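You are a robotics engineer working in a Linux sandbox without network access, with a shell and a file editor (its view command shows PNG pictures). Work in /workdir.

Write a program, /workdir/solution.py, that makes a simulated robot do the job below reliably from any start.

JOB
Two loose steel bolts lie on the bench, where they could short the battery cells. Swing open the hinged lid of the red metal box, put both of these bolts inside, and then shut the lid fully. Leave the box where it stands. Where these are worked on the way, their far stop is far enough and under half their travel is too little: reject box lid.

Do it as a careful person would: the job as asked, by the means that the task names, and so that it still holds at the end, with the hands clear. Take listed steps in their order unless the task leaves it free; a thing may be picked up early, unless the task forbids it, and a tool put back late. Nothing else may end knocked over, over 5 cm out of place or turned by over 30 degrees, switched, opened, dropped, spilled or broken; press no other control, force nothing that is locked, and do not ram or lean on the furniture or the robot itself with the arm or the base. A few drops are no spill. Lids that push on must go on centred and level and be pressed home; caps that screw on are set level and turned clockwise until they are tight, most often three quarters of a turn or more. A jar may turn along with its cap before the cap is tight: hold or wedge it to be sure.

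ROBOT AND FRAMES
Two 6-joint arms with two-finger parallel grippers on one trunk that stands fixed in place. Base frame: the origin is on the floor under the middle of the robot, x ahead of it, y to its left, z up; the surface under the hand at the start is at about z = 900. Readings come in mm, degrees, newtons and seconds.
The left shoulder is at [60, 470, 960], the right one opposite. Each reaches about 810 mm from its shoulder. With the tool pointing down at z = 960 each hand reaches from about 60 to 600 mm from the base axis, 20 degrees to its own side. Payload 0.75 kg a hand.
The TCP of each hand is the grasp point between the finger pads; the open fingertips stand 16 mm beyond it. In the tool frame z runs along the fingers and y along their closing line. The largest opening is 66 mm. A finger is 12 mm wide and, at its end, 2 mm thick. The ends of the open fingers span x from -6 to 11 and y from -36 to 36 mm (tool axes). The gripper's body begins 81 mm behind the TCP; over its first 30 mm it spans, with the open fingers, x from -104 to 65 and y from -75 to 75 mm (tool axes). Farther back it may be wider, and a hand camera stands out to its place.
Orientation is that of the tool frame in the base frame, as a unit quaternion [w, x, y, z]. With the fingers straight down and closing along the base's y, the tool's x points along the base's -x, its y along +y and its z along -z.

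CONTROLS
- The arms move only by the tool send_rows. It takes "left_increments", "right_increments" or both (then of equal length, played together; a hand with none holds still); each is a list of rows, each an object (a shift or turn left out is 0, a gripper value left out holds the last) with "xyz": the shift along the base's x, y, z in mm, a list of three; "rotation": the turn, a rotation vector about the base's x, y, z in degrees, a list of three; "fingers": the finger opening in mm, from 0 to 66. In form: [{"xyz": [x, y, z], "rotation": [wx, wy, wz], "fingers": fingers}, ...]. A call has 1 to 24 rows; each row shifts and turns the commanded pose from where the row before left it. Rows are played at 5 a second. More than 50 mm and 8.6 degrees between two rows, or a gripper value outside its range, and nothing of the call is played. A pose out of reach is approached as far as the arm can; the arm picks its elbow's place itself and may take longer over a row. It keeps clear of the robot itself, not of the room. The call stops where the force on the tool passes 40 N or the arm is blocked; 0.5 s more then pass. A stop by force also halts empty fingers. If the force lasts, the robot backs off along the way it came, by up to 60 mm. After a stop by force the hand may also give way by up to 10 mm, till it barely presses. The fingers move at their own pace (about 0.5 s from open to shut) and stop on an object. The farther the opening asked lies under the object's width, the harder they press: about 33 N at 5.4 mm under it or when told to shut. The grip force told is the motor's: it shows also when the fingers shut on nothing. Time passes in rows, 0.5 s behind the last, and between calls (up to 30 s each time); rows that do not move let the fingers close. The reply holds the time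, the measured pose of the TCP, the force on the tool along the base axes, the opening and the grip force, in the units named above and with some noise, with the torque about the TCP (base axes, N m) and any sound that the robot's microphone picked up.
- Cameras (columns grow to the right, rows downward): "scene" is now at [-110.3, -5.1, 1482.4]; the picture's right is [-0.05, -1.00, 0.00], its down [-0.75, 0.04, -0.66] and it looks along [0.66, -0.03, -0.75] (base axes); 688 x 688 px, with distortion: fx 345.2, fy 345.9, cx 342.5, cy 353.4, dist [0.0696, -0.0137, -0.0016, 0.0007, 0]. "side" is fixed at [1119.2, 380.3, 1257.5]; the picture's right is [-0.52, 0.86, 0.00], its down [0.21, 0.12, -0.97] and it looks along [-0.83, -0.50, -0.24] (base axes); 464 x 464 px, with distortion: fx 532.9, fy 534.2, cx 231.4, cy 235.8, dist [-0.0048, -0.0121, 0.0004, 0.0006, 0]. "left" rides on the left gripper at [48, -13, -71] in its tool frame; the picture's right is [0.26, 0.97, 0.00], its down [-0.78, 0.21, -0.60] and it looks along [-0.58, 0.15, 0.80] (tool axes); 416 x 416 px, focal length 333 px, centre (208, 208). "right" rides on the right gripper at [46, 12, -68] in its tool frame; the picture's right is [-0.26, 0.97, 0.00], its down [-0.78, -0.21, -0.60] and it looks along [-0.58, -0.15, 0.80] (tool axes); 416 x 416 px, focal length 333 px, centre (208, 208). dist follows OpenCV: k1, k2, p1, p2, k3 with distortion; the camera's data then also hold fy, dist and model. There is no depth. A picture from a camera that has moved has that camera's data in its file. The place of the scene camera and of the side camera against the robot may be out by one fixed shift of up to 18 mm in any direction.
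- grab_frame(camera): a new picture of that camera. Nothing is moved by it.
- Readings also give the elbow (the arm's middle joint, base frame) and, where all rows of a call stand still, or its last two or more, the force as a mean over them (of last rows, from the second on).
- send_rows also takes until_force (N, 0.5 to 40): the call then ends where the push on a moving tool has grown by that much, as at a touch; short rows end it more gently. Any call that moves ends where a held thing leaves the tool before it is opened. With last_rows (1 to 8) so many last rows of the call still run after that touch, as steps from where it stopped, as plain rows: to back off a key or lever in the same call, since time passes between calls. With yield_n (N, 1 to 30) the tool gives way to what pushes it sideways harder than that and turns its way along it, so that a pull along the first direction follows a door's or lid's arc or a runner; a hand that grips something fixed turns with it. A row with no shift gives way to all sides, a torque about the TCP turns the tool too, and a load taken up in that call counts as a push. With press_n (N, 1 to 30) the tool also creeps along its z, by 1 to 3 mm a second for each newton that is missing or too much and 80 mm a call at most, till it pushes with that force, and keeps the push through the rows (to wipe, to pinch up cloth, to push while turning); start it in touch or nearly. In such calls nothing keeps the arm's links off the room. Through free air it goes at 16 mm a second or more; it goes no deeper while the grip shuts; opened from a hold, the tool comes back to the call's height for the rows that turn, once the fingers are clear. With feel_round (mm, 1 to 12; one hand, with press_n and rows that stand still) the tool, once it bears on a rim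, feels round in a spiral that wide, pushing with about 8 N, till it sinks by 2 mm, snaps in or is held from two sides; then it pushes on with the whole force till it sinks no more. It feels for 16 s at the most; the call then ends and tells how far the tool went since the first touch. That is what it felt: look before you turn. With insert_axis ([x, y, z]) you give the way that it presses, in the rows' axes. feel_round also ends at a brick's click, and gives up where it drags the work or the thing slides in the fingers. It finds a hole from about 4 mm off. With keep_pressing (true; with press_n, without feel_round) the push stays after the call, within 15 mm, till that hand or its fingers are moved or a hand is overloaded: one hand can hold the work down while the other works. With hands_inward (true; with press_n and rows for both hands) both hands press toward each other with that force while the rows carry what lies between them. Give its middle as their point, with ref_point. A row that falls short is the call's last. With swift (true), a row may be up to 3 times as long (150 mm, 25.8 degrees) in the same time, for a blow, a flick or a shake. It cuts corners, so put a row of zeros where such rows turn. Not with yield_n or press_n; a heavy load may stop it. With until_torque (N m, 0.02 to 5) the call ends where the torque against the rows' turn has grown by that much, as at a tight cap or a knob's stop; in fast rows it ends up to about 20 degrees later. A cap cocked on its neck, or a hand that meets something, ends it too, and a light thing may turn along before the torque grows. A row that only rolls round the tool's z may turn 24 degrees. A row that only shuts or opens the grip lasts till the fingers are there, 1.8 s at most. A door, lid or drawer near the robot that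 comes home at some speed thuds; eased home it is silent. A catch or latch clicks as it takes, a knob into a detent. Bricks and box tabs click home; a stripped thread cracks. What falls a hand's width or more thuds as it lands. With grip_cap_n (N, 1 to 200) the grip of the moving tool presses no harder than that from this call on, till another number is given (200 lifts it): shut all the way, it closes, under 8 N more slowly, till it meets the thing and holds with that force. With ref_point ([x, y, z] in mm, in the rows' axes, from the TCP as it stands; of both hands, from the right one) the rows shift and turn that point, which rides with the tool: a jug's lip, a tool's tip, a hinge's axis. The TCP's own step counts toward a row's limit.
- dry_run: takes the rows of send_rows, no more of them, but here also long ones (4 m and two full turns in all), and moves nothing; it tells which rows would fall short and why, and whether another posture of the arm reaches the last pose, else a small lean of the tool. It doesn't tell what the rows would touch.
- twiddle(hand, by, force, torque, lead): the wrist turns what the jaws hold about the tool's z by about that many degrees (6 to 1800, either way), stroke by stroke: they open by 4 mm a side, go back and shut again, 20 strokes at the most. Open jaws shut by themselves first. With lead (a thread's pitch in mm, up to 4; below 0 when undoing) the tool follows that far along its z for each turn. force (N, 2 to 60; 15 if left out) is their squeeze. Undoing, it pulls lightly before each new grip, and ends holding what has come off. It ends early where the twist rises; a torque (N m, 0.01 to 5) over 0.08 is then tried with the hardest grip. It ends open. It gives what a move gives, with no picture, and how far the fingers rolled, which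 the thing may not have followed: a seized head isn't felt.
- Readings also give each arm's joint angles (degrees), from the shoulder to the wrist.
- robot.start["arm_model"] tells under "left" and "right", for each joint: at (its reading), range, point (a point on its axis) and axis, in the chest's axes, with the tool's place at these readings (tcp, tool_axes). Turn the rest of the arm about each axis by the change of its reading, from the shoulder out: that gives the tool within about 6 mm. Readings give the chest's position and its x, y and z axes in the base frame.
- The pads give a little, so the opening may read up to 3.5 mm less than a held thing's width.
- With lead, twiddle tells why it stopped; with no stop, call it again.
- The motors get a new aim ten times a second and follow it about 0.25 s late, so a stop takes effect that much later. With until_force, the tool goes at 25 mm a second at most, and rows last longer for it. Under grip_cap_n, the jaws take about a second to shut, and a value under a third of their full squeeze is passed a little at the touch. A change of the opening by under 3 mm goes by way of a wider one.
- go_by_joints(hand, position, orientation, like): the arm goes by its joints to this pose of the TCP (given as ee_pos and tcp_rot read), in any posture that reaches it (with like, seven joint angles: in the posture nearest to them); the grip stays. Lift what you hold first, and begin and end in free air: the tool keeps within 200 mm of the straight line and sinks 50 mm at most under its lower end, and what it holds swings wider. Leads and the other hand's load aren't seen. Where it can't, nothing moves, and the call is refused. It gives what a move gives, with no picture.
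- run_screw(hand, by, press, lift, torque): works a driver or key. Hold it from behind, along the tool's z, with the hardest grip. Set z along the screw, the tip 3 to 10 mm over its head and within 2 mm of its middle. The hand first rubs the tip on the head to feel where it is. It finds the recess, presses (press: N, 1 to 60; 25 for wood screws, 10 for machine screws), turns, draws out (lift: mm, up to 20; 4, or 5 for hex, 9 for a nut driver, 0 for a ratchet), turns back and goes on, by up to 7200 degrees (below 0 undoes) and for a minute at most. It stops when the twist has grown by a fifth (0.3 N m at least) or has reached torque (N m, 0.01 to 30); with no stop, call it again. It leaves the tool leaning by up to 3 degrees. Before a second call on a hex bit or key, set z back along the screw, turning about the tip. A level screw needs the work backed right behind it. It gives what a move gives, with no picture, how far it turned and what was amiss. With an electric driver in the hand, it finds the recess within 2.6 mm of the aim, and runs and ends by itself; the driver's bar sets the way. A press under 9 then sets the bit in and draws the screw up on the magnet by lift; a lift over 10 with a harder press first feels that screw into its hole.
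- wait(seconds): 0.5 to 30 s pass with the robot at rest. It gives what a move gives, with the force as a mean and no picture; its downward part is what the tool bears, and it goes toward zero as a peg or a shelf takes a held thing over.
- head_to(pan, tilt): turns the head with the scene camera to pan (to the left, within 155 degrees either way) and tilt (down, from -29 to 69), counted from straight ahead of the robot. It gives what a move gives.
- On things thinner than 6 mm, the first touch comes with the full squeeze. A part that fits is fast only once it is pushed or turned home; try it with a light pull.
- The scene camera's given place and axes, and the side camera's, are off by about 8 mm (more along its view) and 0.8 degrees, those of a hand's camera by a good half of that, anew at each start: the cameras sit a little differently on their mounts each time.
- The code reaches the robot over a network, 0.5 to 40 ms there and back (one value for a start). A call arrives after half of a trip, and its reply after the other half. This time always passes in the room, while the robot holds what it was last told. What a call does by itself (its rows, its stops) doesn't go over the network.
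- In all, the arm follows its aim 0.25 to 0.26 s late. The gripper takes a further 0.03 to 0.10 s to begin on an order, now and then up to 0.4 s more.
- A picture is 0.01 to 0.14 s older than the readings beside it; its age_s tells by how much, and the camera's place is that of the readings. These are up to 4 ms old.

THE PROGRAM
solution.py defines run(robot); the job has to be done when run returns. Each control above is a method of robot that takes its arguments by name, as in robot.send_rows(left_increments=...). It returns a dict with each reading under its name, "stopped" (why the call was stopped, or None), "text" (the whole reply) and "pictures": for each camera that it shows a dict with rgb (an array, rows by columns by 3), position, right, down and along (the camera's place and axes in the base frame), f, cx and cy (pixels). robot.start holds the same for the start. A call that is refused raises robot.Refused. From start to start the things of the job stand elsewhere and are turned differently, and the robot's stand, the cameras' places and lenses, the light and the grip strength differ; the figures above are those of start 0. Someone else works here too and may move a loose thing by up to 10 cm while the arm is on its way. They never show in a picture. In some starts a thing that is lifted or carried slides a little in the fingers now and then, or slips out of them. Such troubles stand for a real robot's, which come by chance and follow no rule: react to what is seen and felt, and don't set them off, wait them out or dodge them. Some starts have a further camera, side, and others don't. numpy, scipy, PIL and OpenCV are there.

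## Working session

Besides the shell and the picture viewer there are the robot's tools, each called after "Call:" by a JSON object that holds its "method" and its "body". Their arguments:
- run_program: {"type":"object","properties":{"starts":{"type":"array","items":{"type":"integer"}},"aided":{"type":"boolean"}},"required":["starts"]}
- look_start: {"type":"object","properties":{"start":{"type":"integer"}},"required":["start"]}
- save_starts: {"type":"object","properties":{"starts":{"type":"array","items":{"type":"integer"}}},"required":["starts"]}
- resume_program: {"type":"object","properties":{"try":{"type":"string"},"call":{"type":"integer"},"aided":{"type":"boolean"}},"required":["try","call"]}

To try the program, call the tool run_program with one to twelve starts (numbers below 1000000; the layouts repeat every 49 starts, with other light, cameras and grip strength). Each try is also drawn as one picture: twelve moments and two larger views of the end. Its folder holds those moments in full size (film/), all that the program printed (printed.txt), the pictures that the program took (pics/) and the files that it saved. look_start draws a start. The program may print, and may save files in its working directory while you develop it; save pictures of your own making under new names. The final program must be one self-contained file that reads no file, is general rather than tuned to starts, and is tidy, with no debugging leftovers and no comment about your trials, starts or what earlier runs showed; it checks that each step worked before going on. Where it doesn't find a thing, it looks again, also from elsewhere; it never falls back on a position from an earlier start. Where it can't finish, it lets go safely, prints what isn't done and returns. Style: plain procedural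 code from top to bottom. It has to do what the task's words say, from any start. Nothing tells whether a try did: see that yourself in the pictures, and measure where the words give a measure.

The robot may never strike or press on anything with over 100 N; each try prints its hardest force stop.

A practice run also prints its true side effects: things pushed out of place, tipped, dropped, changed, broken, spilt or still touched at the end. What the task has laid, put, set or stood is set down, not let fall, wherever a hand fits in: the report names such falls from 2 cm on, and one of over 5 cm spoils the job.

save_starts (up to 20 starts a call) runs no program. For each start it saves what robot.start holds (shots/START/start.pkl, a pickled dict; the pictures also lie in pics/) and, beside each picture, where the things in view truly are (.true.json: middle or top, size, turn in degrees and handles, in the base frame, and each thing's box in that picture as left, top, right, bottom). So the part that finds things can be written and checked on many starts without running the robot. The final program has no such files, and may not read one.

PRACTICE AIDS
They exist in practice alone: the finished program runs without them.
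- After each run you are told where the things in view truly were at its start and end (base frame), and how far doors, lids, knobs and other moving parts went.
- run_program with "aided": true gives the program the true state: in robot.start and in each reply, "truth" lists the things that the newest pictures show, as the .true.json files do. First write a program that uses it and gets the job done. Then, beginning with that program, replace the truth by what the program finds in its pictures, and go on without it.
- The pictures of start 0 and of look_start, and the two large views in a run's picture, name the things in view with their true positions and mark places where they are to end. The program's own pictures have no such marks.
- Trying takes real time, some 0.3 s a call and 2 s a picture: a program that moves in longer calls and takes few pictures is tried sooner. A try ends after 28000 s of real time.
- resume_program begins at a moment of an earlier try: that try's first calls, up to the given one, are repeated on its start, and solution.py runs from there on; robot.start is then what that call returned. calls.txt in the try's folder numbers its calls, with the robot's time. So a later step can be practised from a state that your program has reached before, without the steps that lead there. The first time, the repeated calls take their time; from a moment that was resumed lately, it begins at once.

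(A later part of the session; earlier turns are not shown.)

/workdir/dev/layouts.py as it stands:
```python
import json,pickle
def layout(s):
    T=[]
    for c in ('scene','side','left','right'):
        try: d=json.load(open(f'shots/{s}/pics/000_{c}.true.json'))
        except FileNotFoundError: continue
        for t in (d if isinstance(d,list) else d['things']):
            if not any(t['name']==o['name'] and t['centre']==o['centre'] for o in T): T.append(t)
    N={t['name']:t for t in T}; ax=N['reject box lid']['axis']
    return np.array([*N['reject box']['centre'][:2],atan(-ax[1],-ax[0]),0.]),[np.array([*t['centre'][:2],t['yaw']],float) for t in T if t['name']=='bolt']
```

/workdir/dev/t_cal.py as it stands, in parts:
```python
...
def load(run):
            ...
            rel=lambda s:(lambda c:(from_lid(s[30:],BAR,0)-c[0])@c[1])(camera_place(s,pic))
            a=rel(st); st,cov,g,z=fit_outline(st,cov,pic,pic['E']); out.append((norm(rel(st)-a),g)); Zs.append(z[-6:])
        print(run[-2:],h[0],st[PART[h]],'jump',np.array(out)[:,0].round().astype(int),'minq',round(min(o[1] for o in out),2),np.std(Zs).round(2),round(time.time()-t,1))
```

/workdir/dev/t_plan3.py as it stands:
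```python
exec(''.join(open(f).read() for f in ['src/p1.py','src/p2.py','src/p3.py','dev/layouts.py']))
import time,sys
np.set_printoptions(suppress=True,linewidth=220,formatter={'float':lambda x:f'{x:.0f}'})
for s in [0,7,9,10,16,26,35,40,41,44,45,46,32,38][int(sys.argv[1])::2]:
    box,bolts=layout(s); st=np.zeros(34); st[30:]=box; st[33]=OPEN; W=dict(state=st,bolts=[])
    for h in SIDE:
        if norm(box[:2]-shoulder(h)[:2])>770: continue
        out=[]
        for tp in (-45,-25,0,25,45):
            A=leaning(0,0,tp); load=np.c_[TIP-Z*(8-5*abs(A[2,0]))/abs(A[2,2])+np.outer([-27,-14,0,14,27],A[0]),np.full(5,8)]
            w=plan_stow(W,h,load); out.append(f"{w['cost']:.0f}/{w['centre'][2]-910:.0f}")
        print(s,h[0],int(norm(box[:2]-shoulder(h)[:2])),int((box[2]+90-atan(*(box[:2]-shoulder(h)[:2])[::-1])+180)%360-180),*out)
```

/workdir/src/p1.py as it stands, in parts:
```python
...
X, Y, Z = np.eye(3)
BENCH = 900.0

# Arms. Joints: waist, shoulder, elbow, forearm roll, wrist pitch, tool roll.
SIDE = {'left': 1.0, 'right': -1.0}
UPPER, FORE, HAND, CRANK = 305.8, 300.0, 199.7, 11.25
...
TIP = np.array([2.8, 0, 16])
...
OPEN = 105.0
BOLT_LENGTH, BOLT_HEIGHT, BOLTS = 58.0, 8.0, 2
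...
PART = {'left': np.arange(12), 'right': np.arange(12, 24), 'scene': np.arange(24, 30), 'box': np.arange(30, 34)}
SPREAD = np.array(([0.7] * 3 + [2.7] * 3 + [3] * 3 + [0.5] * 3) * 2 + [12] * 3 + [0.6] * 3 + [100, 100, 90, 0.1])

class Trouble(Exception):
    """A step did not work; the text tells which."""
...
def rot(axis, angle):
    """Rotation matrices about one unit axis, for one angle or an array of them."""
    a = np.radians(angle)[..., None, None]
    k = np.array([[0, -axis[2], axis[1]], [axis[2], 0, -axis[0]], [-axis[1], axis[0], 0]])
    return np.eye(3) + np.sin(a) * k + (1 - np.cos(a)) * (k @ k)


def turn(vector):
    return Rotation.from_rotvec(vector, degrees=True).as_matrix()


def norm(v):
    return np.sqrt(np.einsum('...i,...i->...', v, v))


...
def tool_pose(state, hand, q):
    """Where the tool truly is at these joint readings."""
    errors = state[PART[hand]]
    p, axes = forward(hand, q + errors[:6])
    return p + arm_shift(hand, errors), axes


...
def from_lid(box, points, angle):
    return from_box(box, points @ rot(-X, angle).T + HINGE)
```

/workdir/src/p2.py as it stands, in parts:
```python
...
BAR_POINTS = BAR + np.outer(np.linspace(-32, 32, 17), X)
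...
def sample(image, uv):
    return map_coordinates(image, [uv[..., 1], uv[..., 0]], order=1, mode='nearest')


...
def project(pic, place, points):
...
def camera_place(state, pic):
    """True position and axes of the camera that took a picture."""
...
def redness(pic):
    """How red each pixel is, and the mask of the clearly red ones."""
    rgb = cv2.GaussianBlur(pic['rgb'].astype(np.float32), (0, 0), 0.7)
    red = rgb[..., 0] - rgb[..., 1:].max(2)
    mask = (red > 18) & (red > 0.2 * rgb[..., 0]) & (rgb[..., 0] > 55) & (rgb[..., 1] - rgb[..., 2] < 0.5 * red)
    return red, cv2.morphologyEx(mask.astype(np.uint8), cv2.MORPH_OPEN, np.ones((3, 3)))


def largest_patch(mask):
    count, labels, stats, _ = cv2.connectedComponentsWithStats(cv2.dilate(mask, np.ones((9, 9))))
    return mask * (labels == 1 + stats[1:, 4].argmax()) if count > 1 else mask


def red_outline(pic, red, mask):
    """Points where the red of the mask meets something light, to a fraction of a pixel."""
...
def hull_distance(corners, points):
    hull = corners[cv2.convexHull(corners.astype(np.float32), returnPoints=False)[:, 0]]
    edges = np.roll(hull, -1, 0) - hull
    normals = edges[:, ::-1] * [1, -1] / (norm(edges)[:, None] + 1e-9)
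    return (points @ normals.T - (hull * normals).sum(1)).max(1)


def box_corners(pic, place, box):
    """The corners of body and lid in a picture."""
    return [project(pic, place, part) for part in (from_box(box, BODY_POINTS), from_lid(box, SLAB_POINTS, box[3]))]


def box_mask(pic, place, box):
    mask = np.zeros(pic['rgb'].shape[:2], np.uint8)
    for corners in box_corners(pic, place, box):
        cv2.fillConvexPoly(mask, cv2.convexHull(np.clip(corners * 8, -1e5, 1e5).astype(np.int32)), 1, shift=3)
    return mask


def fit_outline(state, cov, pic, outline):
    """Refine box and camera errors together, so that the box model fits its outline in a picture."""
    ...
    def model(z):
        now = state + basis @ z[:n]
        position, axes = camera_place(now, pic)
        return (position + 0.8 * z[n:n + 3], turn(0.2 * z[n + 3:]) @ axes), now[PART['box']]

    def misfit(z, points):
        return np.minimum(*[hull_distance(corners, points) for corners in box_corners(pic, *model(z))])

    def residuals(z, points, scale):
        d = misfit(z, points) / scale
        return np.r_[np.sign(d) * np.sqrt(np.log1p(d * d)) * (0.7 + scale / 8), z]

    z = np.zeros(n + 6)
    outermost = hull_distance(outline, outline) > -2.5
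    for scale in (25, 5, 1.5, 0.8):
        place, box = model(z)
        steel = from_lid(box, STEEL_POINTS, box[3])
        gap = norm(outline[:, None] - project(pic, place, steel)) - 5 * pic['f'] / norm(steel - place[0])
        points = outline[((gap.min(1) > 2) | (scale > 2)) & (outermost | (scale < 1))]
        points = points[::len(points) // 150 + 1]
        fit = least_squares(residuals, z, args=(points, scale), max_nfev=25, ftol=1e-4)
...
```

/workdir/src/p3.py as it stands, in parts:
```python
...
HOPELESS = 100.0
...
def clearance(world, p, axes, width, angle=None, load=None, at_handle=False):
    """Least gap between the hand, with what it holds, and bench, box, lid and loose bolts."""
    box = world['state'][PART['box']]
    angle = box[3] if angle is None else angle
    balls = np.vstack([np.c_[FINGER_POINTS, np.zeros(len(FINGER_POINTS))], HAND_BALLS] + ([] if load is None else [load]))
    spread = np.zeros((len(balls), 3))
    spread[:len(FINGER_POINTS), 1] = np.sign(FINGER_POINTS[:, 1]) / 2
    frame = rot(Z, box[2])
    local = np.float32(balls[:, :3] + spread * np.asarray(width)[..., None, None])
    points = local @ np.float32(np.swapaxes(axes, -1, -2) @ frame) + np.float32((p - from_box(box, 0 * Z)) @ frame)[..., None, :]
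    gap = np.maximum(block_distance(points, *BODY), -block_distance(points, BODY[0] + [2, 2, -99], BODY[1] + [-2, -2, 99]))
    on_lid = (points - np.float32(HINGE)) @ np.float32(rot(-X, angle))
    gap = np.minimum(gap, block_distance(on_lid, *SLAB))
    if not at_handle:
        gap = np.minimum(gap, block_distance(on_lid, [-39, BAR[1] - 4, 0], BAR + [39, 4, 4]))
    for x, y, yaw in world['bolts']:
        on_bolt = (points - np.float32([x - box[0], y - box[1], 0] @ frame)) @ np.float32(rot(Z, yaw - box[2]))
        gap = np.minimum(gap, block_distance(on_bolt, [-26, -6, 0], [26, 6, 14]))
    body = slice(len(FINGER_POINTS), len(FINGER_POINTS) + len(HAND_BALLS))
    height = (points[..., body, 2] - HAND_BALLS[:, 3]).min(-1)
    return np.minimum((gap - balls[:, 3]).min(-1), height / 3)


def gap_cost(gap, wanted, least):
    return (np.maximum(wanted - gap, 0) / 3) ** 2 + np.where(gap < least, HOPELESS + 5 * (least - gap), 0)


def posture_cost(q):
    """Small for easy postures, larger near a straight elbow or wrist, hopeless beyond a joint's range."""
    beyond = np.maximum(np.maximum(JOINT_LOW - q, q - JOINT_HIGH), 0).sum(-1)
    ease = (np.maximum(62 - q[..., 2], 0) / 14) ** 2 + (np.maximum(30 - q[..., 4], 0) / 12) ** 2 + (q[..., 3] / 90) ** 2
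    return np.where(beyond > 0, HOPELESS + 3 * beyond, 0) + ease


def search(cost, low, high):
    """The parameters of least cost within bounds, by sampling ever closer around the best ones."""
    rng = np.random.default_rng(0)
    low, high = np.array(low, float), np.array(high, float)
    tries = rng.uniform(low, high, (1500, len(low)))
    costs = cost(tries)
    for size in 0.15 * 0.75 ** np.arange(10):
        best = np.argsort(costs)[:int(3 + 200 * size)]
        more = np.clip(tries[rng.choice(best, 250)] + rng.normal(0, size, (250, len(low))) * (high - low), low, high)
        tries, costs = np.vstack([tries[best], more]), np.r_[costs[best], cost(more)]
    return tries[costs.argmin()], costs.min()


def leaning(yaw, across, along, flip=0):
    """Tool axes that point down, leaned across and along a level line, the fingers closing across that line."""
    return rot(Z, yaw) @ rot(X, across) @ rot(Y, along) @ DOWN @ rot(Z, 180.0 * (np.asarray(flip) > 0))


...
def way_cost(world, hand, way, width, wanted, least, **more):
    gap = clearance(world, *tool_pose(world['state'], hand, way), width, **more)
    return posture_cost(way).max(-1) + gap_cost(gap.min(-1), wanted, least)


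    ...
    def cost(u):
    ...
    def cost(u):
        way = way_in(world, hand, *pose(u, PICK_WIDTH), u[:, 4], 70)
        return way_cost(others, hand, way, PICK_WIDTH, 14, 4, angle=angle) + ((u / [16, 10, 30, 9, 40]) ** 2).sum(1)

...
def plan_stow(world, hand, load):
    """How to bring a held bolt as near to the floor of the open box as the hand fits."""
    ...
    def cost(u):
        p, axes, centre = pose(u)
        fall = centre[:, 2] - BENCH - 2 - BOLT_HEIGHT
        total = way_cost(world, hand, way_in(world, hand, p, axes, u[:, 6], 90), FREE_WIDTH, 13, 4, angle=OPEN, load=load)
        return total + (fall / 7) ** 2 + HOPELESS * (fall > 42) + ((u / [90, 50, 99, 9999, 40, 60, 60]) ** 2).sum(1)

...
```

```bash
cd /workdir && python3 - <<'E'
import re
s=open('src/p3.py').read()
a=s.index('def search'); b=s.index('def leaning')
s=s[:a]+'''def search(cost, low, high, size=100):
    """The parameters of least cost within bounds, by differential evolution."""
    rng = np.random.default_rng(0)
    tries = rng.uniform(low, high, (12 * size, len(low)))
    costs = cost(tries)
    for generation in range(120):
        order = np.argsort(costs)[:size]
        tries, costs = tries[order], costs[order]
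        if costs[size // 3] < 1.05 * costs[0] + 0.3 < HOPELESS or costs[0] > HOPELESS + 3000 / (generation + 1):
            break
        good, one, other = (tries[rng.integers(0, n, size)] for n in (size // 6, size, size))
        more = np.clip(tries + rng.uniform(0.3, 0.9, (size, 1)) * (good - tries + one - other), low, high)
        new = cost(more)
        tries, costs = np.where((new < costs)[:, None], more, tries), np.minimum(new, costs)
    return tries[costs.argmin()], costs.min()


'''+s[b:]
s=s.replace("return total + (fall / 7) ** 2 + HOPELESS * (fall > 42) + ((u / [90, 50, 99, 9999, 40, 60, 60]) ** 2).sum(1)",
"total += HOPELESS * (fall > 42)\n        return total + (total < HOPELESS) * ((fall / 7) ** 2 + ((u / [90, 50, 99, 9999, 40, 60, 60]) ** 2).sum(1))")
s=s.replace("""    return posture_cost(way).max(-1) + gap_cost(gap.min(-1), wanted, least)""","""    return posture_cost(way).max(-1) + gap_cost(gap.min(-1), wanted, least) + 2 * np.maximum(least - gap, 0).sum(-1)""")
open('src/p3.py','w').write(s)
E
export OMP_NUM_THREADS=1 OPENBLAS_NUM_THREADS=1; time (python3 dev/t_plan3.py 0 > /tmp/a0 & python3 dev/t_plan3.py 1 > /tmp/a1; wait); sort -n /tmp/a0 /tmp/a1
```

```text
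0 l 736 175 192/41 197/23 201/39 191/35 188/37
0 r 679 92 11/19 9/13 9/10 10/10 11/16
7 r 653 -149 100/68 49/42 110/46 46/40 100/68
9 l 720 -103 27/29 40/38 100/62 30/31 100/68
10 r 603 51 5/13 5/14 1/6 1/5 3/11
16 l 717 -155 139/40 148/30 161/36 139/41 129/37
16 r 676 120 17/17 18/18 27/28 23/24 28/31
26 l 678 -30 16/23 12/21 8/13 10/13 19/22
26 r 697 -116 100/68 31/28 36/36 100/65 100/68
32 l 711 -21 100/69 100/68 100/63 23/26 100/68
32 r 635 -109 9/18 6/12 5/9 4/7 5/12
35 l 667 -138 36/35 40/36 100/62 100/65 100/67
35 r 645 130 16/22 14/14 13/13 15/17 11/14
38 l 668 -55 10/20 7/15 5/10 4/6 5/10
38 r 726 -140 100/69 119/38 101/66 119/41 117/41
40 l 699 133 48/42 102/56 111/47 100/67 100/68
40 r 489 30 5/13 5/15 1/5 1/7 4/12
41 l 740 142 136/39 142/39 138/34 120/41 101/68
41 r 711 61 19/26 19/24 13/19 16/17 40/38
44 l 735 92 100/69 33/33 30/28 100/69 100/68
44 r 662 8 18/28 14/23 10/15 18/25 11/20
45 l 721 -103 42/38 26/27 100/63 38/36 39/38
45 r 698 173 187/36 178/37 191/39 169/36 127/42
46 l 653 170 145/33 121/42 135/40 152/35 138/41
46 r 685 81 12/18 9/13 11/14 9/11 10/15
real	1m2.681s
user	1m55.233s
sys	0m2.365s
```

```bash
cd /workdir && python3 - <<'E'
s=open('src/p3.py').read()
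s=s.replace("total += HOPELESS * (fall > 42)\n        return total + (total < HOPELESS) * (","total += (HOPELESS + 3 * (fall - 42)) * (fall > 42)\n        return total + (total < HOPELESS) * (")
open('src/p3.py','w').write(s)
E
cat > /tmp/t.py <<'E'
exec(''.join(open(f).read() for f in ['src/p1.py','src/p2.py','src/p3.py','dev/layouts.py']).replace("return np.minimum((gap - balls[:, 3]).min(-1), height / 3)","G[:]=[gap-balls[:,3],balls,points]; return np.minimum((gap - balls[:, 3]).min(-1), height / 3)"))
G=[]
np.set_printoptions(suppress=True,linewidth=220,formatter={'float':lambda x:f'{x:.0f}'})
for s,h in [(7,'right'),(9,'left'),(45,'left')]:
    box,bolts=layout(s); st=np.zeros(34); st[30:]=box; st[33]=OPEN; W=dict(state=st,bolts=[]); print(box,bolts)
    for tp in (-45,-25,0,25,45):
        A=leaning(0,0,tp); load=np.c_[TIP-Z*(8-5*abs(A[2,0]))/abs(A[2,2])+np.outer([-27,-14,0,14,27],A[0]),np.full(5,8)]
        w=plan_stow(W,h,load); clearance(W,*tool_pose(st,h,w['way'][-1]),28,OPEN,load); o=np.argsort(G[0])[:4]
        print(tp,int(w['cost']),int(w['centre'][2]-910),w['u'],w['way'][-1],*[f"{G[0][i]:.0f}:{G[1][i]}" for i in o])
E
python3 /tmp/t.py
```

```text
[607 -113 153 0] [array([573, 17, -22]), array([430, 239, 65])]
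-45 45 41 [32 6 16 155 -7 43 54] [48 46 48 -42 70 -95] 5:[-15 18 -31 0] 5:[12 43 -95 16] 5:[12 65 -95 16] 7:[-15 0 -31 0]
-25 25 25 [-10 -9 7 -157 30 32 6] [43 54 36 -38 69 -161] 4:[-20 -23 -60 0] 4:[-20 -23 -70 0] 5:[-50 0 -130 22] 6:[28 -21 -40 0]
0 116 36 [16 -4 29 -151 42 28 56] [48 53 40 -48 73 -164] 3:[-17 -21 -40 0] 4:[-15 -18 -31 0] 5:[28 -21 -40 0] 7:[-19 -0 -50 0]
25 47 39 [13 -1 22 12 -36 -39 33] [48 55 35 -49 76 29] 4:[24 18 -31 0] 4:[28 21 -40 0] 5:[28 0 -40 0] 5:[33 0 -50 0]
45 47 40 [33 14 16 -31 6 -41 60] [47 49 40 -39 78 84] 4:[21 -15 -22 0] 5:[24 -18 -31 0] 5:[21 -0 -22 0] 6:[-7 -43 -95 16]
[646 51 131 0] [array([561, 248, -102]), array([428, 3, -42])]
-45 27 28 [13 8 4 122 7 46 34] [28 54 37 33 54 142] 6:[12 65 -95 16] 6:[-20 -23 -60 0] 6:[-19 -0 -50 0] 6:[-19 0 -50 0]
-25 25 27 [13 7 5 120 6 45 19] [28 55 34 32 56 141] 6:[-17 21 -40 0] 6:[-19 0 -50 0] 6:[12 65 -95 16] 6:[-19 -0 -50 0]
0 39 37 [22 -7 22 -55 1 -42 37] [30 52 38 20 53 -32] 5:[24 18 -31 0] 6:[24 -18 -31 0] 6:[-7 -65 -95 16] 6:[28 -0 -40 0]
25 27 27 [18 10 22 120 7 42 15] [29 56 32 29 60 144] 5:[-17 21 -40 0] 5:[12 65 -95 16] 6:[-17 0 -40 0] 6:[-19 -0 -50 0]
45 26 24 [10 7 24 121 8 45 15] [28 57 31 31 57 144] 4:[12 65 -95 16] 4:[-20 -23 -60 0] 5:[-19 0 -50 0] 6:[-20 -0 -60 0]
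[592 -18 124 0] [array([557, 299, -178]), array([464, 51, -57])]
-45 28 28 [4 21 4 109 12 50 36] [34 60 28 41 59 137] 6:[12 65 -95 16] 7:[-19 22 -50 0] 7:[-20 -23 -70 0] 8:[-20 0 -60 0]
-25 29 28 [3 20 4 109 12 51 49] [34 60 29 42 58 136] 6:[-19 22 -50 0] 7:[-20 0 -60 0] 7:[-20 -23 -70 0] 7:[-20 -0 -70 0]
0 40 37 [22 -5 21 -63 -1 -42 42] [37 54 34 22 55 -33] 5:[28 21 -40 0] 5:[28 0 -40 0] 6:[24 -18 -31 0] 6:[28 -0 -40 0]
25 29 29 [22 1 24 117 6 41 21] [36 55 33 25 59 149] 5:[-17 0 -40 0] 6:[-17 -0 -40 0] 6:[-19 -22 -50 0] 7:[12 65 -95 16]
45 30 30 [23 -0 31 114 1 41 32] [36 54 35 23 57 144] 5:[-17 -21 -40 0] 6:[-15 18 -31 0] 6:[-17 0 -40 0] 6:[-17 -0 -40 0]
```

```bash
cd /workdir && cat > src/p2b.py <<'E'

def overlap(a, b):
    return np.count_nonzero(a & b) / max(np.count_nonzero(a | b), 1)


def handle_evidence(pic, red, place, box):
    """How much steel shows against the red where this box pose has its handle."""
    inside = box_mask(pic, place, box)
    uv = project(pic, place, from_lid(box, BAR_POINTS, box[3]))
    steel = 0.6 - cv2.erode(red, np.ones((3, 3))) / np.median(red[inside > 0])
    return np.mean(sample(steel * cv2.erode(inside, np.ones((5, 5))), uv))


def guess_box(state, pic):
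    """Rough box pose and lid state from the largest red patch over the bench, with that patch and its match."""
    place = camera_place(state, pic)
    red, mask = redness(pic)
    grid = bench_grid(WORK_AREA, 4.0, 40).reshape(-1, 3)
    uv = project(pic, place, grid)
    mask = largest_patch(mask * cv2.fillConvexPoly(0 * mask, cv2.convexHull(uv.astype(np.int32)), 1))
    if mask.sum() < 300:
        raise Trouble('no red box in sight')
    middle = np.argwhere(mask).mean(0)[::-1]
    under = lambda pixel: grid[norm(uv - pixel).argmin(), :2]
    guesses = []
    for yaw, angle in itertools.product(range(0, 360, 10), (0, OPEN)):
        box = np.r_[under(middle), yaw, angle]
        moments = cv2.moments(box_mask(pic, place, box))
        box[:2] += box[:2] - under(np.array([moments['m10'], moments['m01']]) / max(moments['m00'], 1))
        guesses.append((overlap(mask, box_mask(pic, place, box)), box))
    match, box = max(guesses, key=lambda guess: guess[0])
    return box, match, red, mask


def bench_grid(area, step, height):
    x, y = np.meshgrid(np.arange(area[0][0], area[1][0], step), np.arange(area[0][1], area[1][1], step))
    return np.stack([x, y, 0 * x + BENCH + height], -1)


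def top_view(state, pic, grid):
    """A picture redrawn from above, and the mask of what it covers."""
    uv = project(pic, camera_place(state, pic), grid).astype(np.float32)
    seen = (uv.min(2) > 1) & (uv.max(2) < len(pic['rgb']) - 2)
    return cv2.remap(pic['rgb'], uv, None, cv2.INTER_LINEAR, borderMode=cv2.BORDER_REPLICATE), seen


def disc(diameter):
    return cv2.getStructuringElement(cv2.MORPH_ELLIPSE, (int(diameter / CELL) | 1,) * 2)


def bolt_shapes(odd, valid, grid):
    """Bars of a bolt's size that stand out in a top view: (score, [x, y, yaw]), best first."""
    odd, valid = np.float32(odd * valid), np.float32(valid)
    x, y = np.meshgrid(*[np.arange(-32, 33) * CELL] * 2)

    def mean(region, otherwise):
        kernel = np.float32(region / region.sum())
        return (cv2.filter2D(odd, -1, kernel) + 0.25 * otherwise) / (cv2.filter2D(valid, -1, kernel) + 0.25)

    scores = []
    for yaw in np.radians(np.arange(0, 180, 10)):
        along, across = x * np.cos(yaw) + y * np.sin(yaw), y * np.cos(yaw) - x * np.sin(yaw)
        thirds = [mean((abs(along - k * BOLT_LENGTH / 3) < BOLT_LENGTH / 6) & (abs(across) < 8), 0) for k in (-1, 0, 1)]
        sides = [mean((abs(along) < 25) & (abs(across - k * 21) < 6), 0.2) for k in (-1, 1)]
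        ends = [mean((abs(along - k * 41) < 6) & (abs(across) < 8), 0.2) for k in (-1, 1)]
        scores.append((np.min(thirds, 0) + np.mean(thirds, 0) - np.max(sides + ends, 0) - np.mean(sides + ends, 0)) / 2)
    score, yaw = np.max(scores, 0), 10.0 * np.argmax(scores, 0)
    found = []
    for _ in range(6):
        at = np.unravel_index(score.argmax(), score.shape)
        found.append((score[at], np.r_[grid[at][:2], yaw[at]]))
        offset = abs((grid - grid[at]) @ rot(Z, yaw[at]))
        score[(offset[..., 0] < 45) & (offset[..., 1] < 18)] = -1
    return found


def bench_view(state, pic, area):
    """Bolt shapes on an area of the bench, and how far each cell of it is from anything but bare bench."""
    grid = bench_grid(area, CELL, BOLT_HEIGHT)
    rgb, seen = top_view(state, pic, grid)
    uv = project(pic, camera_place(state, pic), grid)
    seen &= sample(box_mask(pic, camera_place(state, pic), state[PART['box']]), uv) == 0
    grey = rgb.astype(np.float32).mean(2)
    if seen.mean() < 0.05:
        return [], 0 * grey
    usual = np.median(rgb[seen & (grey >= np.percentile(grey[seen], 50))], 0)
    shade = cv2.blur(rgb, (3, 3)) / usual
    foreign = ~seen | (shade.mean(2) < 0.5) | (np.ptp(shade, axis=2) > 0.22)
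    core = cv2.dilate(cv2.morphologyEx(np.uint8(foreign), cv2.MORPH_OPEN, disc(20)), disc(25))
    valid = cv2.dilate(core & foreign, disc(9)) == 0
    smooth = lambda image: cv2.GaussianBlur(np.float32(image), (0, 0), 10 / CELL)
    filled = np.where(valid, grey, (smooth(grey * valid) + 1e-3 * usual.mean()) / (smooth(valid) + 1e-3))
    ground = cv2.medianBlur(np.uint8(filled), int(45 / CELL) | 1) + 1.0
    odd = np.clip((abs(grey - ground) / ground - 0.02) / 0.12, 0, 1)
    bare = valid & (cv2.blur(odd, (5, 5)) < 0.5)
    return bolt_shapes(odd, valid, grid), cv2.distanceTransform(np.pad(np.uint8(bare), 1), cv2.DIST_L2, 3)[1:-1, 1:-1] * CELL

E
python3 - <<'E'
s=open('/workdir/src/p1.py').read()
s=s.replace("BENCH = 900.0\n","BENCH = 900.0\nWORK_AREA = np.array([[200, -420], [780, 460.0]])\nCELL = 1.5\n").replace("[2.7] * 3 + [3] * 3","[2.7] * 3 + [5] * 3")
open('/workdir/src/p1.py','w').write(s)
E
cat > dev/t_scene.py <<'E'
exec(''.join(open(f).read() for f in ['src/p1.py','src/p2.py','src/p2b.py','dev/layouts.py']))
import time,sys
np.set_printoptions(suppress=True,linewidth=220,formatter={'float':lambda x:f'{x:.0f}'})
for s in range(int(sys.argv[1]),49,2):
    box,bolts=layout(s); pic=dict(pickle.load(open(f'shots/{s}/start.pkl','rb'))['pictures']['scene'],name='scene'); t=time.time()
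    st=np.zeros(34); b,m,red,mask=guess_box(st,pic); st[30:]=b
    st,cov,g,z=fit_outline(st,np.diag(SPREAD**2),pic,red_outline(pic,red,mask))
    ev=[handle_evidence(pic,red,camera_place(st,pic),st[30:]+[0,0,k,0]) for k in (0,180)]
    if ev[1]>ev[0]: st[32]+=180
    d=st[30:]-box; d[2]=(d[2]+180)%360-180
    F,free=bench_view(st,pic,WORK_AREA); out=[]
    for sc,f in F[:4]:
        e=min((f-o-[*d[:2],0] for o in bolts),key=lambda e:norm(e[:2])); e[2]=(e[2]+90)%180-90
        out.append(f'{sc:.2f}'+(f'+{norm(e[:2]):.0f}/{abs(e[2]):.0f}' if norm(e[:2])<30 else f'{f[:2]}'))
    print(s,f'{m:.2f} {g:.2f} {abs(ev[0]-ev[1]):.2f}',d,*out,f'{time.time()-t:.0f}s')
E
cat > dev/par.sh <<'E'
export OMP_NUM_THREADS=1 OPENBLAS_NUM_THREADS=1; python3 $1 0 > /tmp/a0 & python3 $1 1 > /tmp/a1; wait; sort -n -s /tmp/a0 /tmp/a1
E
bash dev/par.sh dev/t_scene.py
```

```text
0 0.89 1.00 0.39 [3 15 0 -0] 0.57+12/11 0.36[779 24] 0.35+21/6 0.28[720 96] 3s
1 0.86 1.00 0.45 [16 10 1 -0] 0.58+15/2 0.57+10/7 0.45[766 72] 0.33[250 -312] 3s
2 0.92 1.00 0.45 [11 16 1 -0] 0.48+13/12 0.47+8/14 0.36[200 152] 0.35[778 78] 3s
3 0.88 1.00 0.27 [16 17 -0 -0] 0.54+16/3 0.51+12/0 0.44[712 -255] 0.37[762 -256] 4s
4 0.86 1.00 0.47 [9 -3 0 -0] 0.55+14/5 0.46+13/4 0.38[200 0] 0.27[774 4] 3s
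5 0.82 0.63 0.64 [8 6 1 -0] 0.57+18/8 0.52+18/4 0.41[760 12] 0.34[736 -420] 4s
6 0.91 1.00 0.48 [-10 -16 -1 -0] 0.52[202 -364] 0.40[696 -150] 0.30[538 375] 0.29+16/1 3s
7 0.86 1.00 0.68 [7 -5 1 -0] 0.57+21/5 0.51+14/8 0.45[646 128] 0.36[658 152] 4s
8 0.80 1.00 0.79 [9 18 -0 -0] 0.60+8/7 0.57+8/2 0.43[770 344] 0.40[761 -261] 4s
9 0.88 1.00 0.30 [32 -20 0 -0] 0.57+13/2 0.54+19/8 0.49[281 -39] 0.48[280 20] 4s
10 0.86 0.81 0.69 [21 -24 0 -0] 0.61+15/16 0.42[292 -69] 0.42+29/86 0.40[778 -348] 4s
11 0.91 1.00 0.21 [24 -7 -0 -0] 0.55+13/16 0.51+14/10 0.32[302 285] 0.29[302 219] 3s
12 0.83 0.81 0.54 [28 -12 0 -0] 0.52[678 -159] 0.46+16/6 0.42+20/7 0.38[770 100] 3s
13 0.87 1.00 0.34 [18 -3 -0 -0] 0.64+20/1 0.60+16/8 0.45[718 -176] 0.38[766 -176] 4s
14 0.86 1.00 0.79 [32 18 1 -0] 0.58+17/9 0.30[570 412] 0.22[650 180] 0.21[575 392] 3s
15 0.89 1.00 0.21 [28 6 -1 -0] 0.46[701 -144] 0.41[288 -70] 0.37+12/3 0.37[770 -218] 4s
16 0.69 0.98 0.61 [24 8 -0 -0] 0.51+13/3 0.46+10/14 0.35[275 156] 0.31[779 201] 3s
17 0.82 0.69 0.42 [34 -3 1 -0] 0.61+15/0 0.40[336 134] 0.30[203 267] 0.30[338 -82] 3s
18 0.80 0.97 0.32 [25 -12 -0 -0] 0.60+18/2 0.37[762 -52] 0.32[779 162] 0.32+10/11 3s
19 0.88 1.00 0.87 [-6 -18 -0 -0] 0.57+10/2 0.51+4/3 0.42[557 -288] 0.37[602 -288] 3s
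20 0.90 0.85 0.53 [8 -7 -0 -0] 0.58+11/5 0.48+11/13 0.33[264 -24] 0.31[779 78] 3s
21 0.88 1.00 0.49 [24 11 0 -0] 0.62+11/3 0.56+14/4 0.46[286 15] 0.39[286 -34] 3s
22 0.88 1.00 0.62 [13 -3 -0 -0] 0.51+14/1 0.48+7/11 0.29[554 436] 0.28[200 146] 4s
23 0.82 1.00 0.32 [22 -15 1 -0] 0.67+20/4 0.35[680 -291] 0.34+29/8 0.31[437 -84] 3s
24 0.79 0.99 0.24 [-10 -14 -2 -0] 0.45+5/32 0.29[510 174] 0.27[552 -168] 0.21+23/28 4s
25 0.86 1.00 0.47 [24 -10 -1 -0] 0.55+10/4 0.45+7/14 0.30[740 66] 0.26[374 3] 3s
26 0.81 0.74 0.45 [17 12 -1 -0] 0.59+23/12 0.41+23/15 0.32[238 -358] 0.29[236 418] 4s
27 0.85 1.00 0.43 [35 0 2 -0] 0.62+25/4 0.36+24/23 0.31[257 -210] 0.25[563 394] 4s
28 0.90 1.00 0.43 [-1 -11 0 -0] 0.55+14/2 0.32+21/28 0.30[779 46] 0.27[588 428] 4s
29 0.79 0.99 0.16 [18 -1 1 -0] 0.60+16/3 0.57+15/8 0.27+9/83 0.25[460 -24] 4s
30 0.87 1.00 0.33 [18 -10 1 -0] 0.59+18/6 0.56+21/14 0.37[772 112] 0.31[666 424] 4s
31 0.85 1.00 0.29 [20 -1 1 -0] 0.45+24/6 0.41[278 -20] 0.39[278 28] 0.38+18/2 4s
32 0.86 0.78 0.33 [7 -0 -1 -0] 0.57+15/15 0.54+13/11 0.40[762 60] 0.26[230 -420] 4s
33 0.90 1.00 0.21 [27 -8 -0 -0] 0.63+19/2 0.47+9/5 0.33[779 3] 0.30[779 219] 4s
34 0.70 0.80 0.53 [17 0 2 -0] 0.63+20/1 0.61+19/8 0.47[270 -24] 0.38[284 -186] 4s
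35 0.79 1.00 0.31 [11 13 0 -0] 0.54+10/5 0.52+7/36 0.36[564 214] 0.34[756 18] 3s
36 0.85 1.00 0.91 [27 1 1 -0] 0.59+15/6 0.43[612 266] 0.33[656 290] 0.33[712 -200] 3s
37 0.83 0.78 0.44 [16 7 0 -0] 0.61+11/3 0.49+3/5 0.42[778 146] 0.39[266 -57] 3s
38 0.67 0.75 0.25 [18 16 175 0] 0.56+14/1 0.13[773 123] 0.13[232 134] 0.13[244 -339] 3s
39 0.83 0.78 0.81 [27 -4 -1 -0] 0.63+14/1 0.60+14/16 0.26[578 399] 0.21[730 -366] 3s
40 0.86 0.82 0.81 [4 -24 -0 -0] 0.59+12/6 0.48[200 123] 0.35+24/14 0.25[548 398] 3s
41 0.76 1.00 0.85 [25 -11 0 -0] 0.61+23/2 0.55+19/1 0.46[248 -324] 0.45[244 -174] 3s
42 0.78 1.00 0.26 [29 9 -179 -0] 0.46+11/4 0.40[779 69] 0.36[263 -420] 0.35[653 -108] 3s
43 0.90 1.00 0.36 [-7 6 1 -0] 0.45+11/3 0.45+13/0 0.44[200 -246] 0.32[494 164] 4s
44 0.54 0.46 0.08 [-9 16 120 -0] 0.66+2/3 0.46+6/11 0.40[758 -258] 0.35[690 -264] 4s
45 0.87 1.00 0.45 [29 10 -1 -0] 0.61+15/3 0.35[604 262] 0.33[336 -39] 0.30[340 230] 3s
46 0.83 1.00 0.41 [28 -10 0 -0] 0.63+15/2 0.59+15/4 0.28[742 176] 0.27[248 279] 4s
47 0.82 0.75 0.52 [2 6 3 -0] 0.60+15/13 0.56+22/16 0.40[779 -39] 0.33[220 424] 3s
48 0.89 1.00 0.44 [30 -4 -0 -0] 0.70+9/4 0.63+10/2 0.34[779 318] 0.31[748 186] 4s
```

```bash
cd /workdir && cat > /tmp/t.py <<'E'
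exec(''.join(open(f).read() for f in ['src/p1.py','src/p2.py','src/p2b.py','dev/layouts.py']))
np.set_printoptions(suppress=True,linewidth=220,formatter={'float':lambda x:f'{x:.1f}'})
ims=[]
for s in (9,21,30,48):
    box,bolts=layout(s); pic=dict(pickle.load(open(f'shots/{s}/start.pkl','rb'))['pictures']['scene'],name='scene')
    st=np.zeros(34); b,m,red,mask=guess_box(st,pic); st[30:]=b; E=red_outline(pic,red,mask)
    F0=bench_view(st,pic,WORK_AREA)[0]
    st,cov,g,z=fit_outline(st,np.diag(SPREAD**2),pic,E)
    F=bench_view(st,pic,WORK_AREA)[0]
    print(s,b-box,st[30:]-box,st[24:30],*[min((f-o for o in bolts),key=lambda e:norm(e[:2]))[:2] for _,f in F0[:2]+F[:2]])
    c=E.mean(0).astype(int)-45; im=cv2.resize(pic['rgb'][c[1]:c[1]+90,c[0]:c[0]+90,::-1],None,fx=5,fy=5,interpolation=cv2.INTER_NEAREST)
    for C in box_corners(pic,camera_place(st,pic),st[30:]): cv2.polylines(im,[cv2.convexHull(((C-c+.5)*5).astype(np.int32))],True,(0,255,0))
    for e in ((E-c+.5)*5).astype(int): cv2.circle(im,tuple(map(int,e)),1,(255,0,0))
    ims.append(im)
cv2.imwrite('my/a.png',np.hstack(ims))
E
python3 /tmp/t.py
```

```text
9 [2.0 -19.0 -0.5 0.0] [32.1 -20.5 0.2 -0.0] [-0.4 0.0 10.5 -0.0 -0.4 0.0] [-1.0 -21.5] [-3.0 -15.0] [20.0 -17.0] [13.5 -15.0]
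21 [0.0 13.0 176.9 0.0] [23.9 11.4 180.3 -0.0] [-0.3 0.0 10.6 0.0 -0.4 -0.0] [-4.5 11.5] [-8.0 11.5] [13.5 16.0] [10.0 13.0]
30 [-17.0 -4.0 180.6 0.0] [18.3 -10.0 180.6 -0.0] [-0.5 0.1 12.7 0.0 -0.4 -0.0] [-19.0 -5.5] [-23.5 -10.0] [0.5 -8.5] [-2.5 -7.0]
48 [7.0 -5.0 -0.5 0.0] [30.0 -3.7 -0.0 -0.0] [-0.3 -0.0 16.0 0.3 -0.1 -0.0] [-1.5 -13.0] [3.5 -12.5] [21.0 -4.0] [20.0 -5.0]
```

View /workdir/my/a.png

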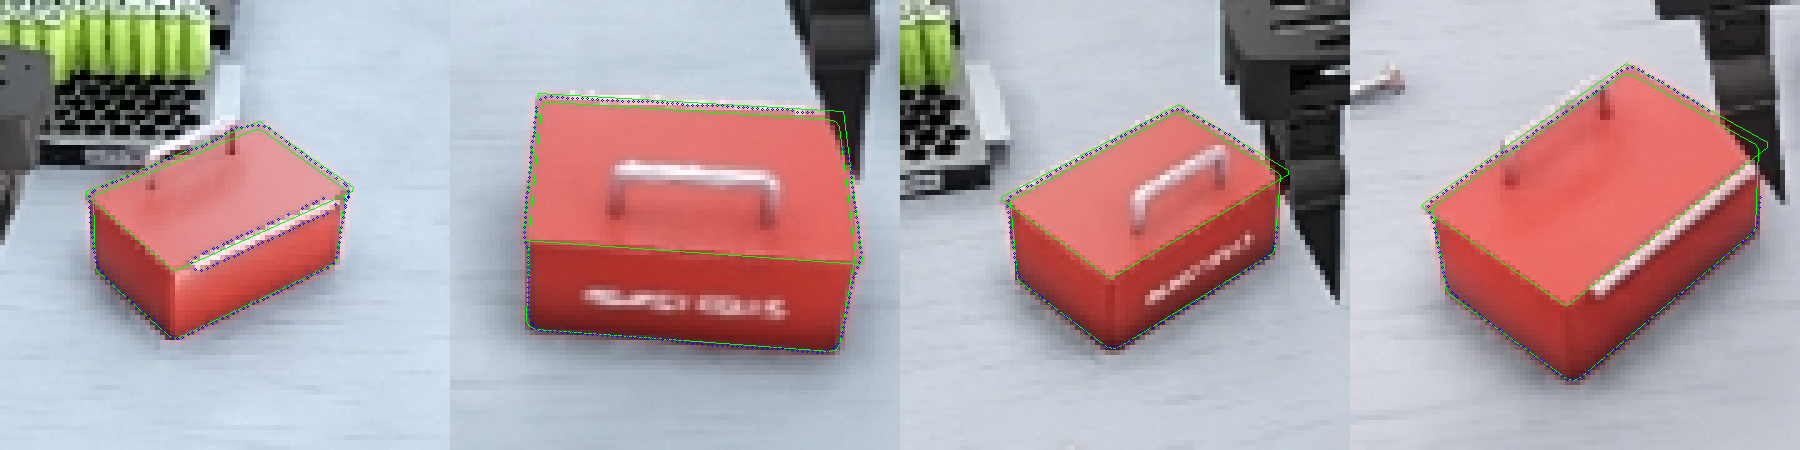

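```bash
cd /workdir && python3 - <<'E'
s=open('src/p2.py').read()
s=s.replace("turn(0.2 * z[n + 3:]) @ axes","turn(0.2 * z[n + 3:n + 6]) @ axes").replace("np.zeros(n + 6)","np.zeros(n + 7)")
s=s.replace("return np.minimum(*[hull_distance(corners, points) for corners in box_corners(pic, *model(z))])","blur = 0.55 + 0.3 * z[-1]\n        return np.minimum(*[hull_distance(corners, points) for corners in box_corners(pic, *model(z))]) + blur")
open('src/p2.py','w').write(s)
s=open('src/p2b.py').read()
s=s.replace("bench_grid(area, CELL, BOLT_HEIGHT)","bench_grid(area, CELL, BOLT_HEIGHT / 2)")
open('src/p2b.py','w').write(s)
s=open('dev/t_cal.py').read()
s=s.replace("Zs.append(z[-6:])","Zs.append(z[-7:])").replace("np.std(Zs).round(2)","np.std(Zs).round(2),np.mean(Zs,0)[-1].round(2)")
open('dev/t_cal.py','w').write(s)
E
python3 /tmp/t.py; python3 dev/t_cal.py | sed 's/jump.*minq//'
```

```text
9 [2.0 -19.0 -0.5 0.0] [10.6 -22.1 0.2 -0.0] [-0.1 0.0 1.3 -0.1 -0.1 0.0] [3.5 -20.0] [1.5 -15.0] [8.0 -20.0] [4.5 -16.5]
21 [0.0 13.0 176.9 0.0] [9.4 13.7 180.3 -0.0] [-0.1 -0.0 3.8 0.0 -0.1 -0.0] [0.0 13.0] [-3.5 11.5] [4.5 14.5] [1.0 13.0]
30 [-17.0 -4.0 180.6 0.0] [-2.8 -6.4 180.4 -0.0] [-0.2 0.0 2.9 -0.0 -0.2 -0.0] [-16.0 -7.0] [-20.5 -10.0] [-10.0 -7.0] [-14.5 -8.5]
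48 [7.0 -5.0 -0.5 0.0] [14.0 -4.9 -0.1 -0.0] [-0.1 -0.0 4.0 0.2 0.1 -0.0] [3.0 -11.5] [6.5 -12.5] [7.5 -8.5] [9.5 -9.5]
12 l [ -0.1   0.8  -0.7  -1.2  -5.6  -2.2  -2.3   1.5   5.3  -0.6  -0.4   0.1]  0.11 0.49 0.4 3.3
12 r [ -0.4  -0.7   0.4   2.8   1.7   4.4   1.8   1.1  -1.3   0.3   0.2   0.2]  0.74 0.55 0.39 2.9
24 l [  0.1  -0.1   0.1   0.5   0.4   1.2   0.8   1.2   1.2   0.5   0.0  -0.0]  0.73 0.48 0.59 3.3
24 r [ -0.4   0.2   0.4   0.6  -1.7  -1.7  -0.3   0.6   3.3   0.5   0.6  -0.1]  0.66 0.44 0.2 3.3
42 l [  0.6   0.2  -0.2  -2.7   0.3  -0.8  -3.1   4.5  -0.1  -0.0  -0.3   0.0]  0.89 0.41 0.39 2.9
42 r [  0.4   0.5  -0.1  -1.8  -1.9   1.0  -0.2  -3.7   2.3   0.2   0.2   0.0]  0.27 0.63 0.5 3.5
t2 l [  0.7   0.5  -0.1  -4.3   0.0   3.3  -2.9   5.3   1.3  -0.5   0.2  -0.1]  0.64 0.44 0.42 2.5
t2 r [  0.2  -0.3   0.0  -1.2   1.2  -2.3  -3.2  -2.7   1.7  -0.3   0.2  -0.1]  0.88 0.48 0.3 2.7
35 l [ -0.7   0.6  -0.2   3.6  -2.5   2.3   5.2  -0.1   8.0   0.2   0.3  -0.1]  0.88 0.58 0.32 4.8
35 r [  0.1  -0.1  -0.8  -0.6   4.4   5.2  -5.4  -2.2   3.0   0.0  -0.3   0.2]  0.95 0.58 0.25 4.0
47 l [  0.4   0.7  -0.0  -0.1   1.7  -1.6   3.9   2.5   6.5   0.1  -0.1   0.1]  0.69 0.48 0.14 2.5
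47 r [ -0.1   0.1   0.3  -0.6  -1.1   1.3  -1.9  -0.7   1.5   0.1   0.5   0.0]  0.74 0.39 0.62 2.6
48 l [  0.1   0.4  -0.3  -0.4  -1.4   0.9   1.8   3.0   5.4   0.2  -0.1  -0.0]  0.92 0.47 0.61 3.0
48 r [  0.2  -0.1  -0.0  -0.3   0.8  -0.3  -1.4  -1.1   2.7   0.1   0.3  -0.0]  0.8 0.45 0.31 3.1
```

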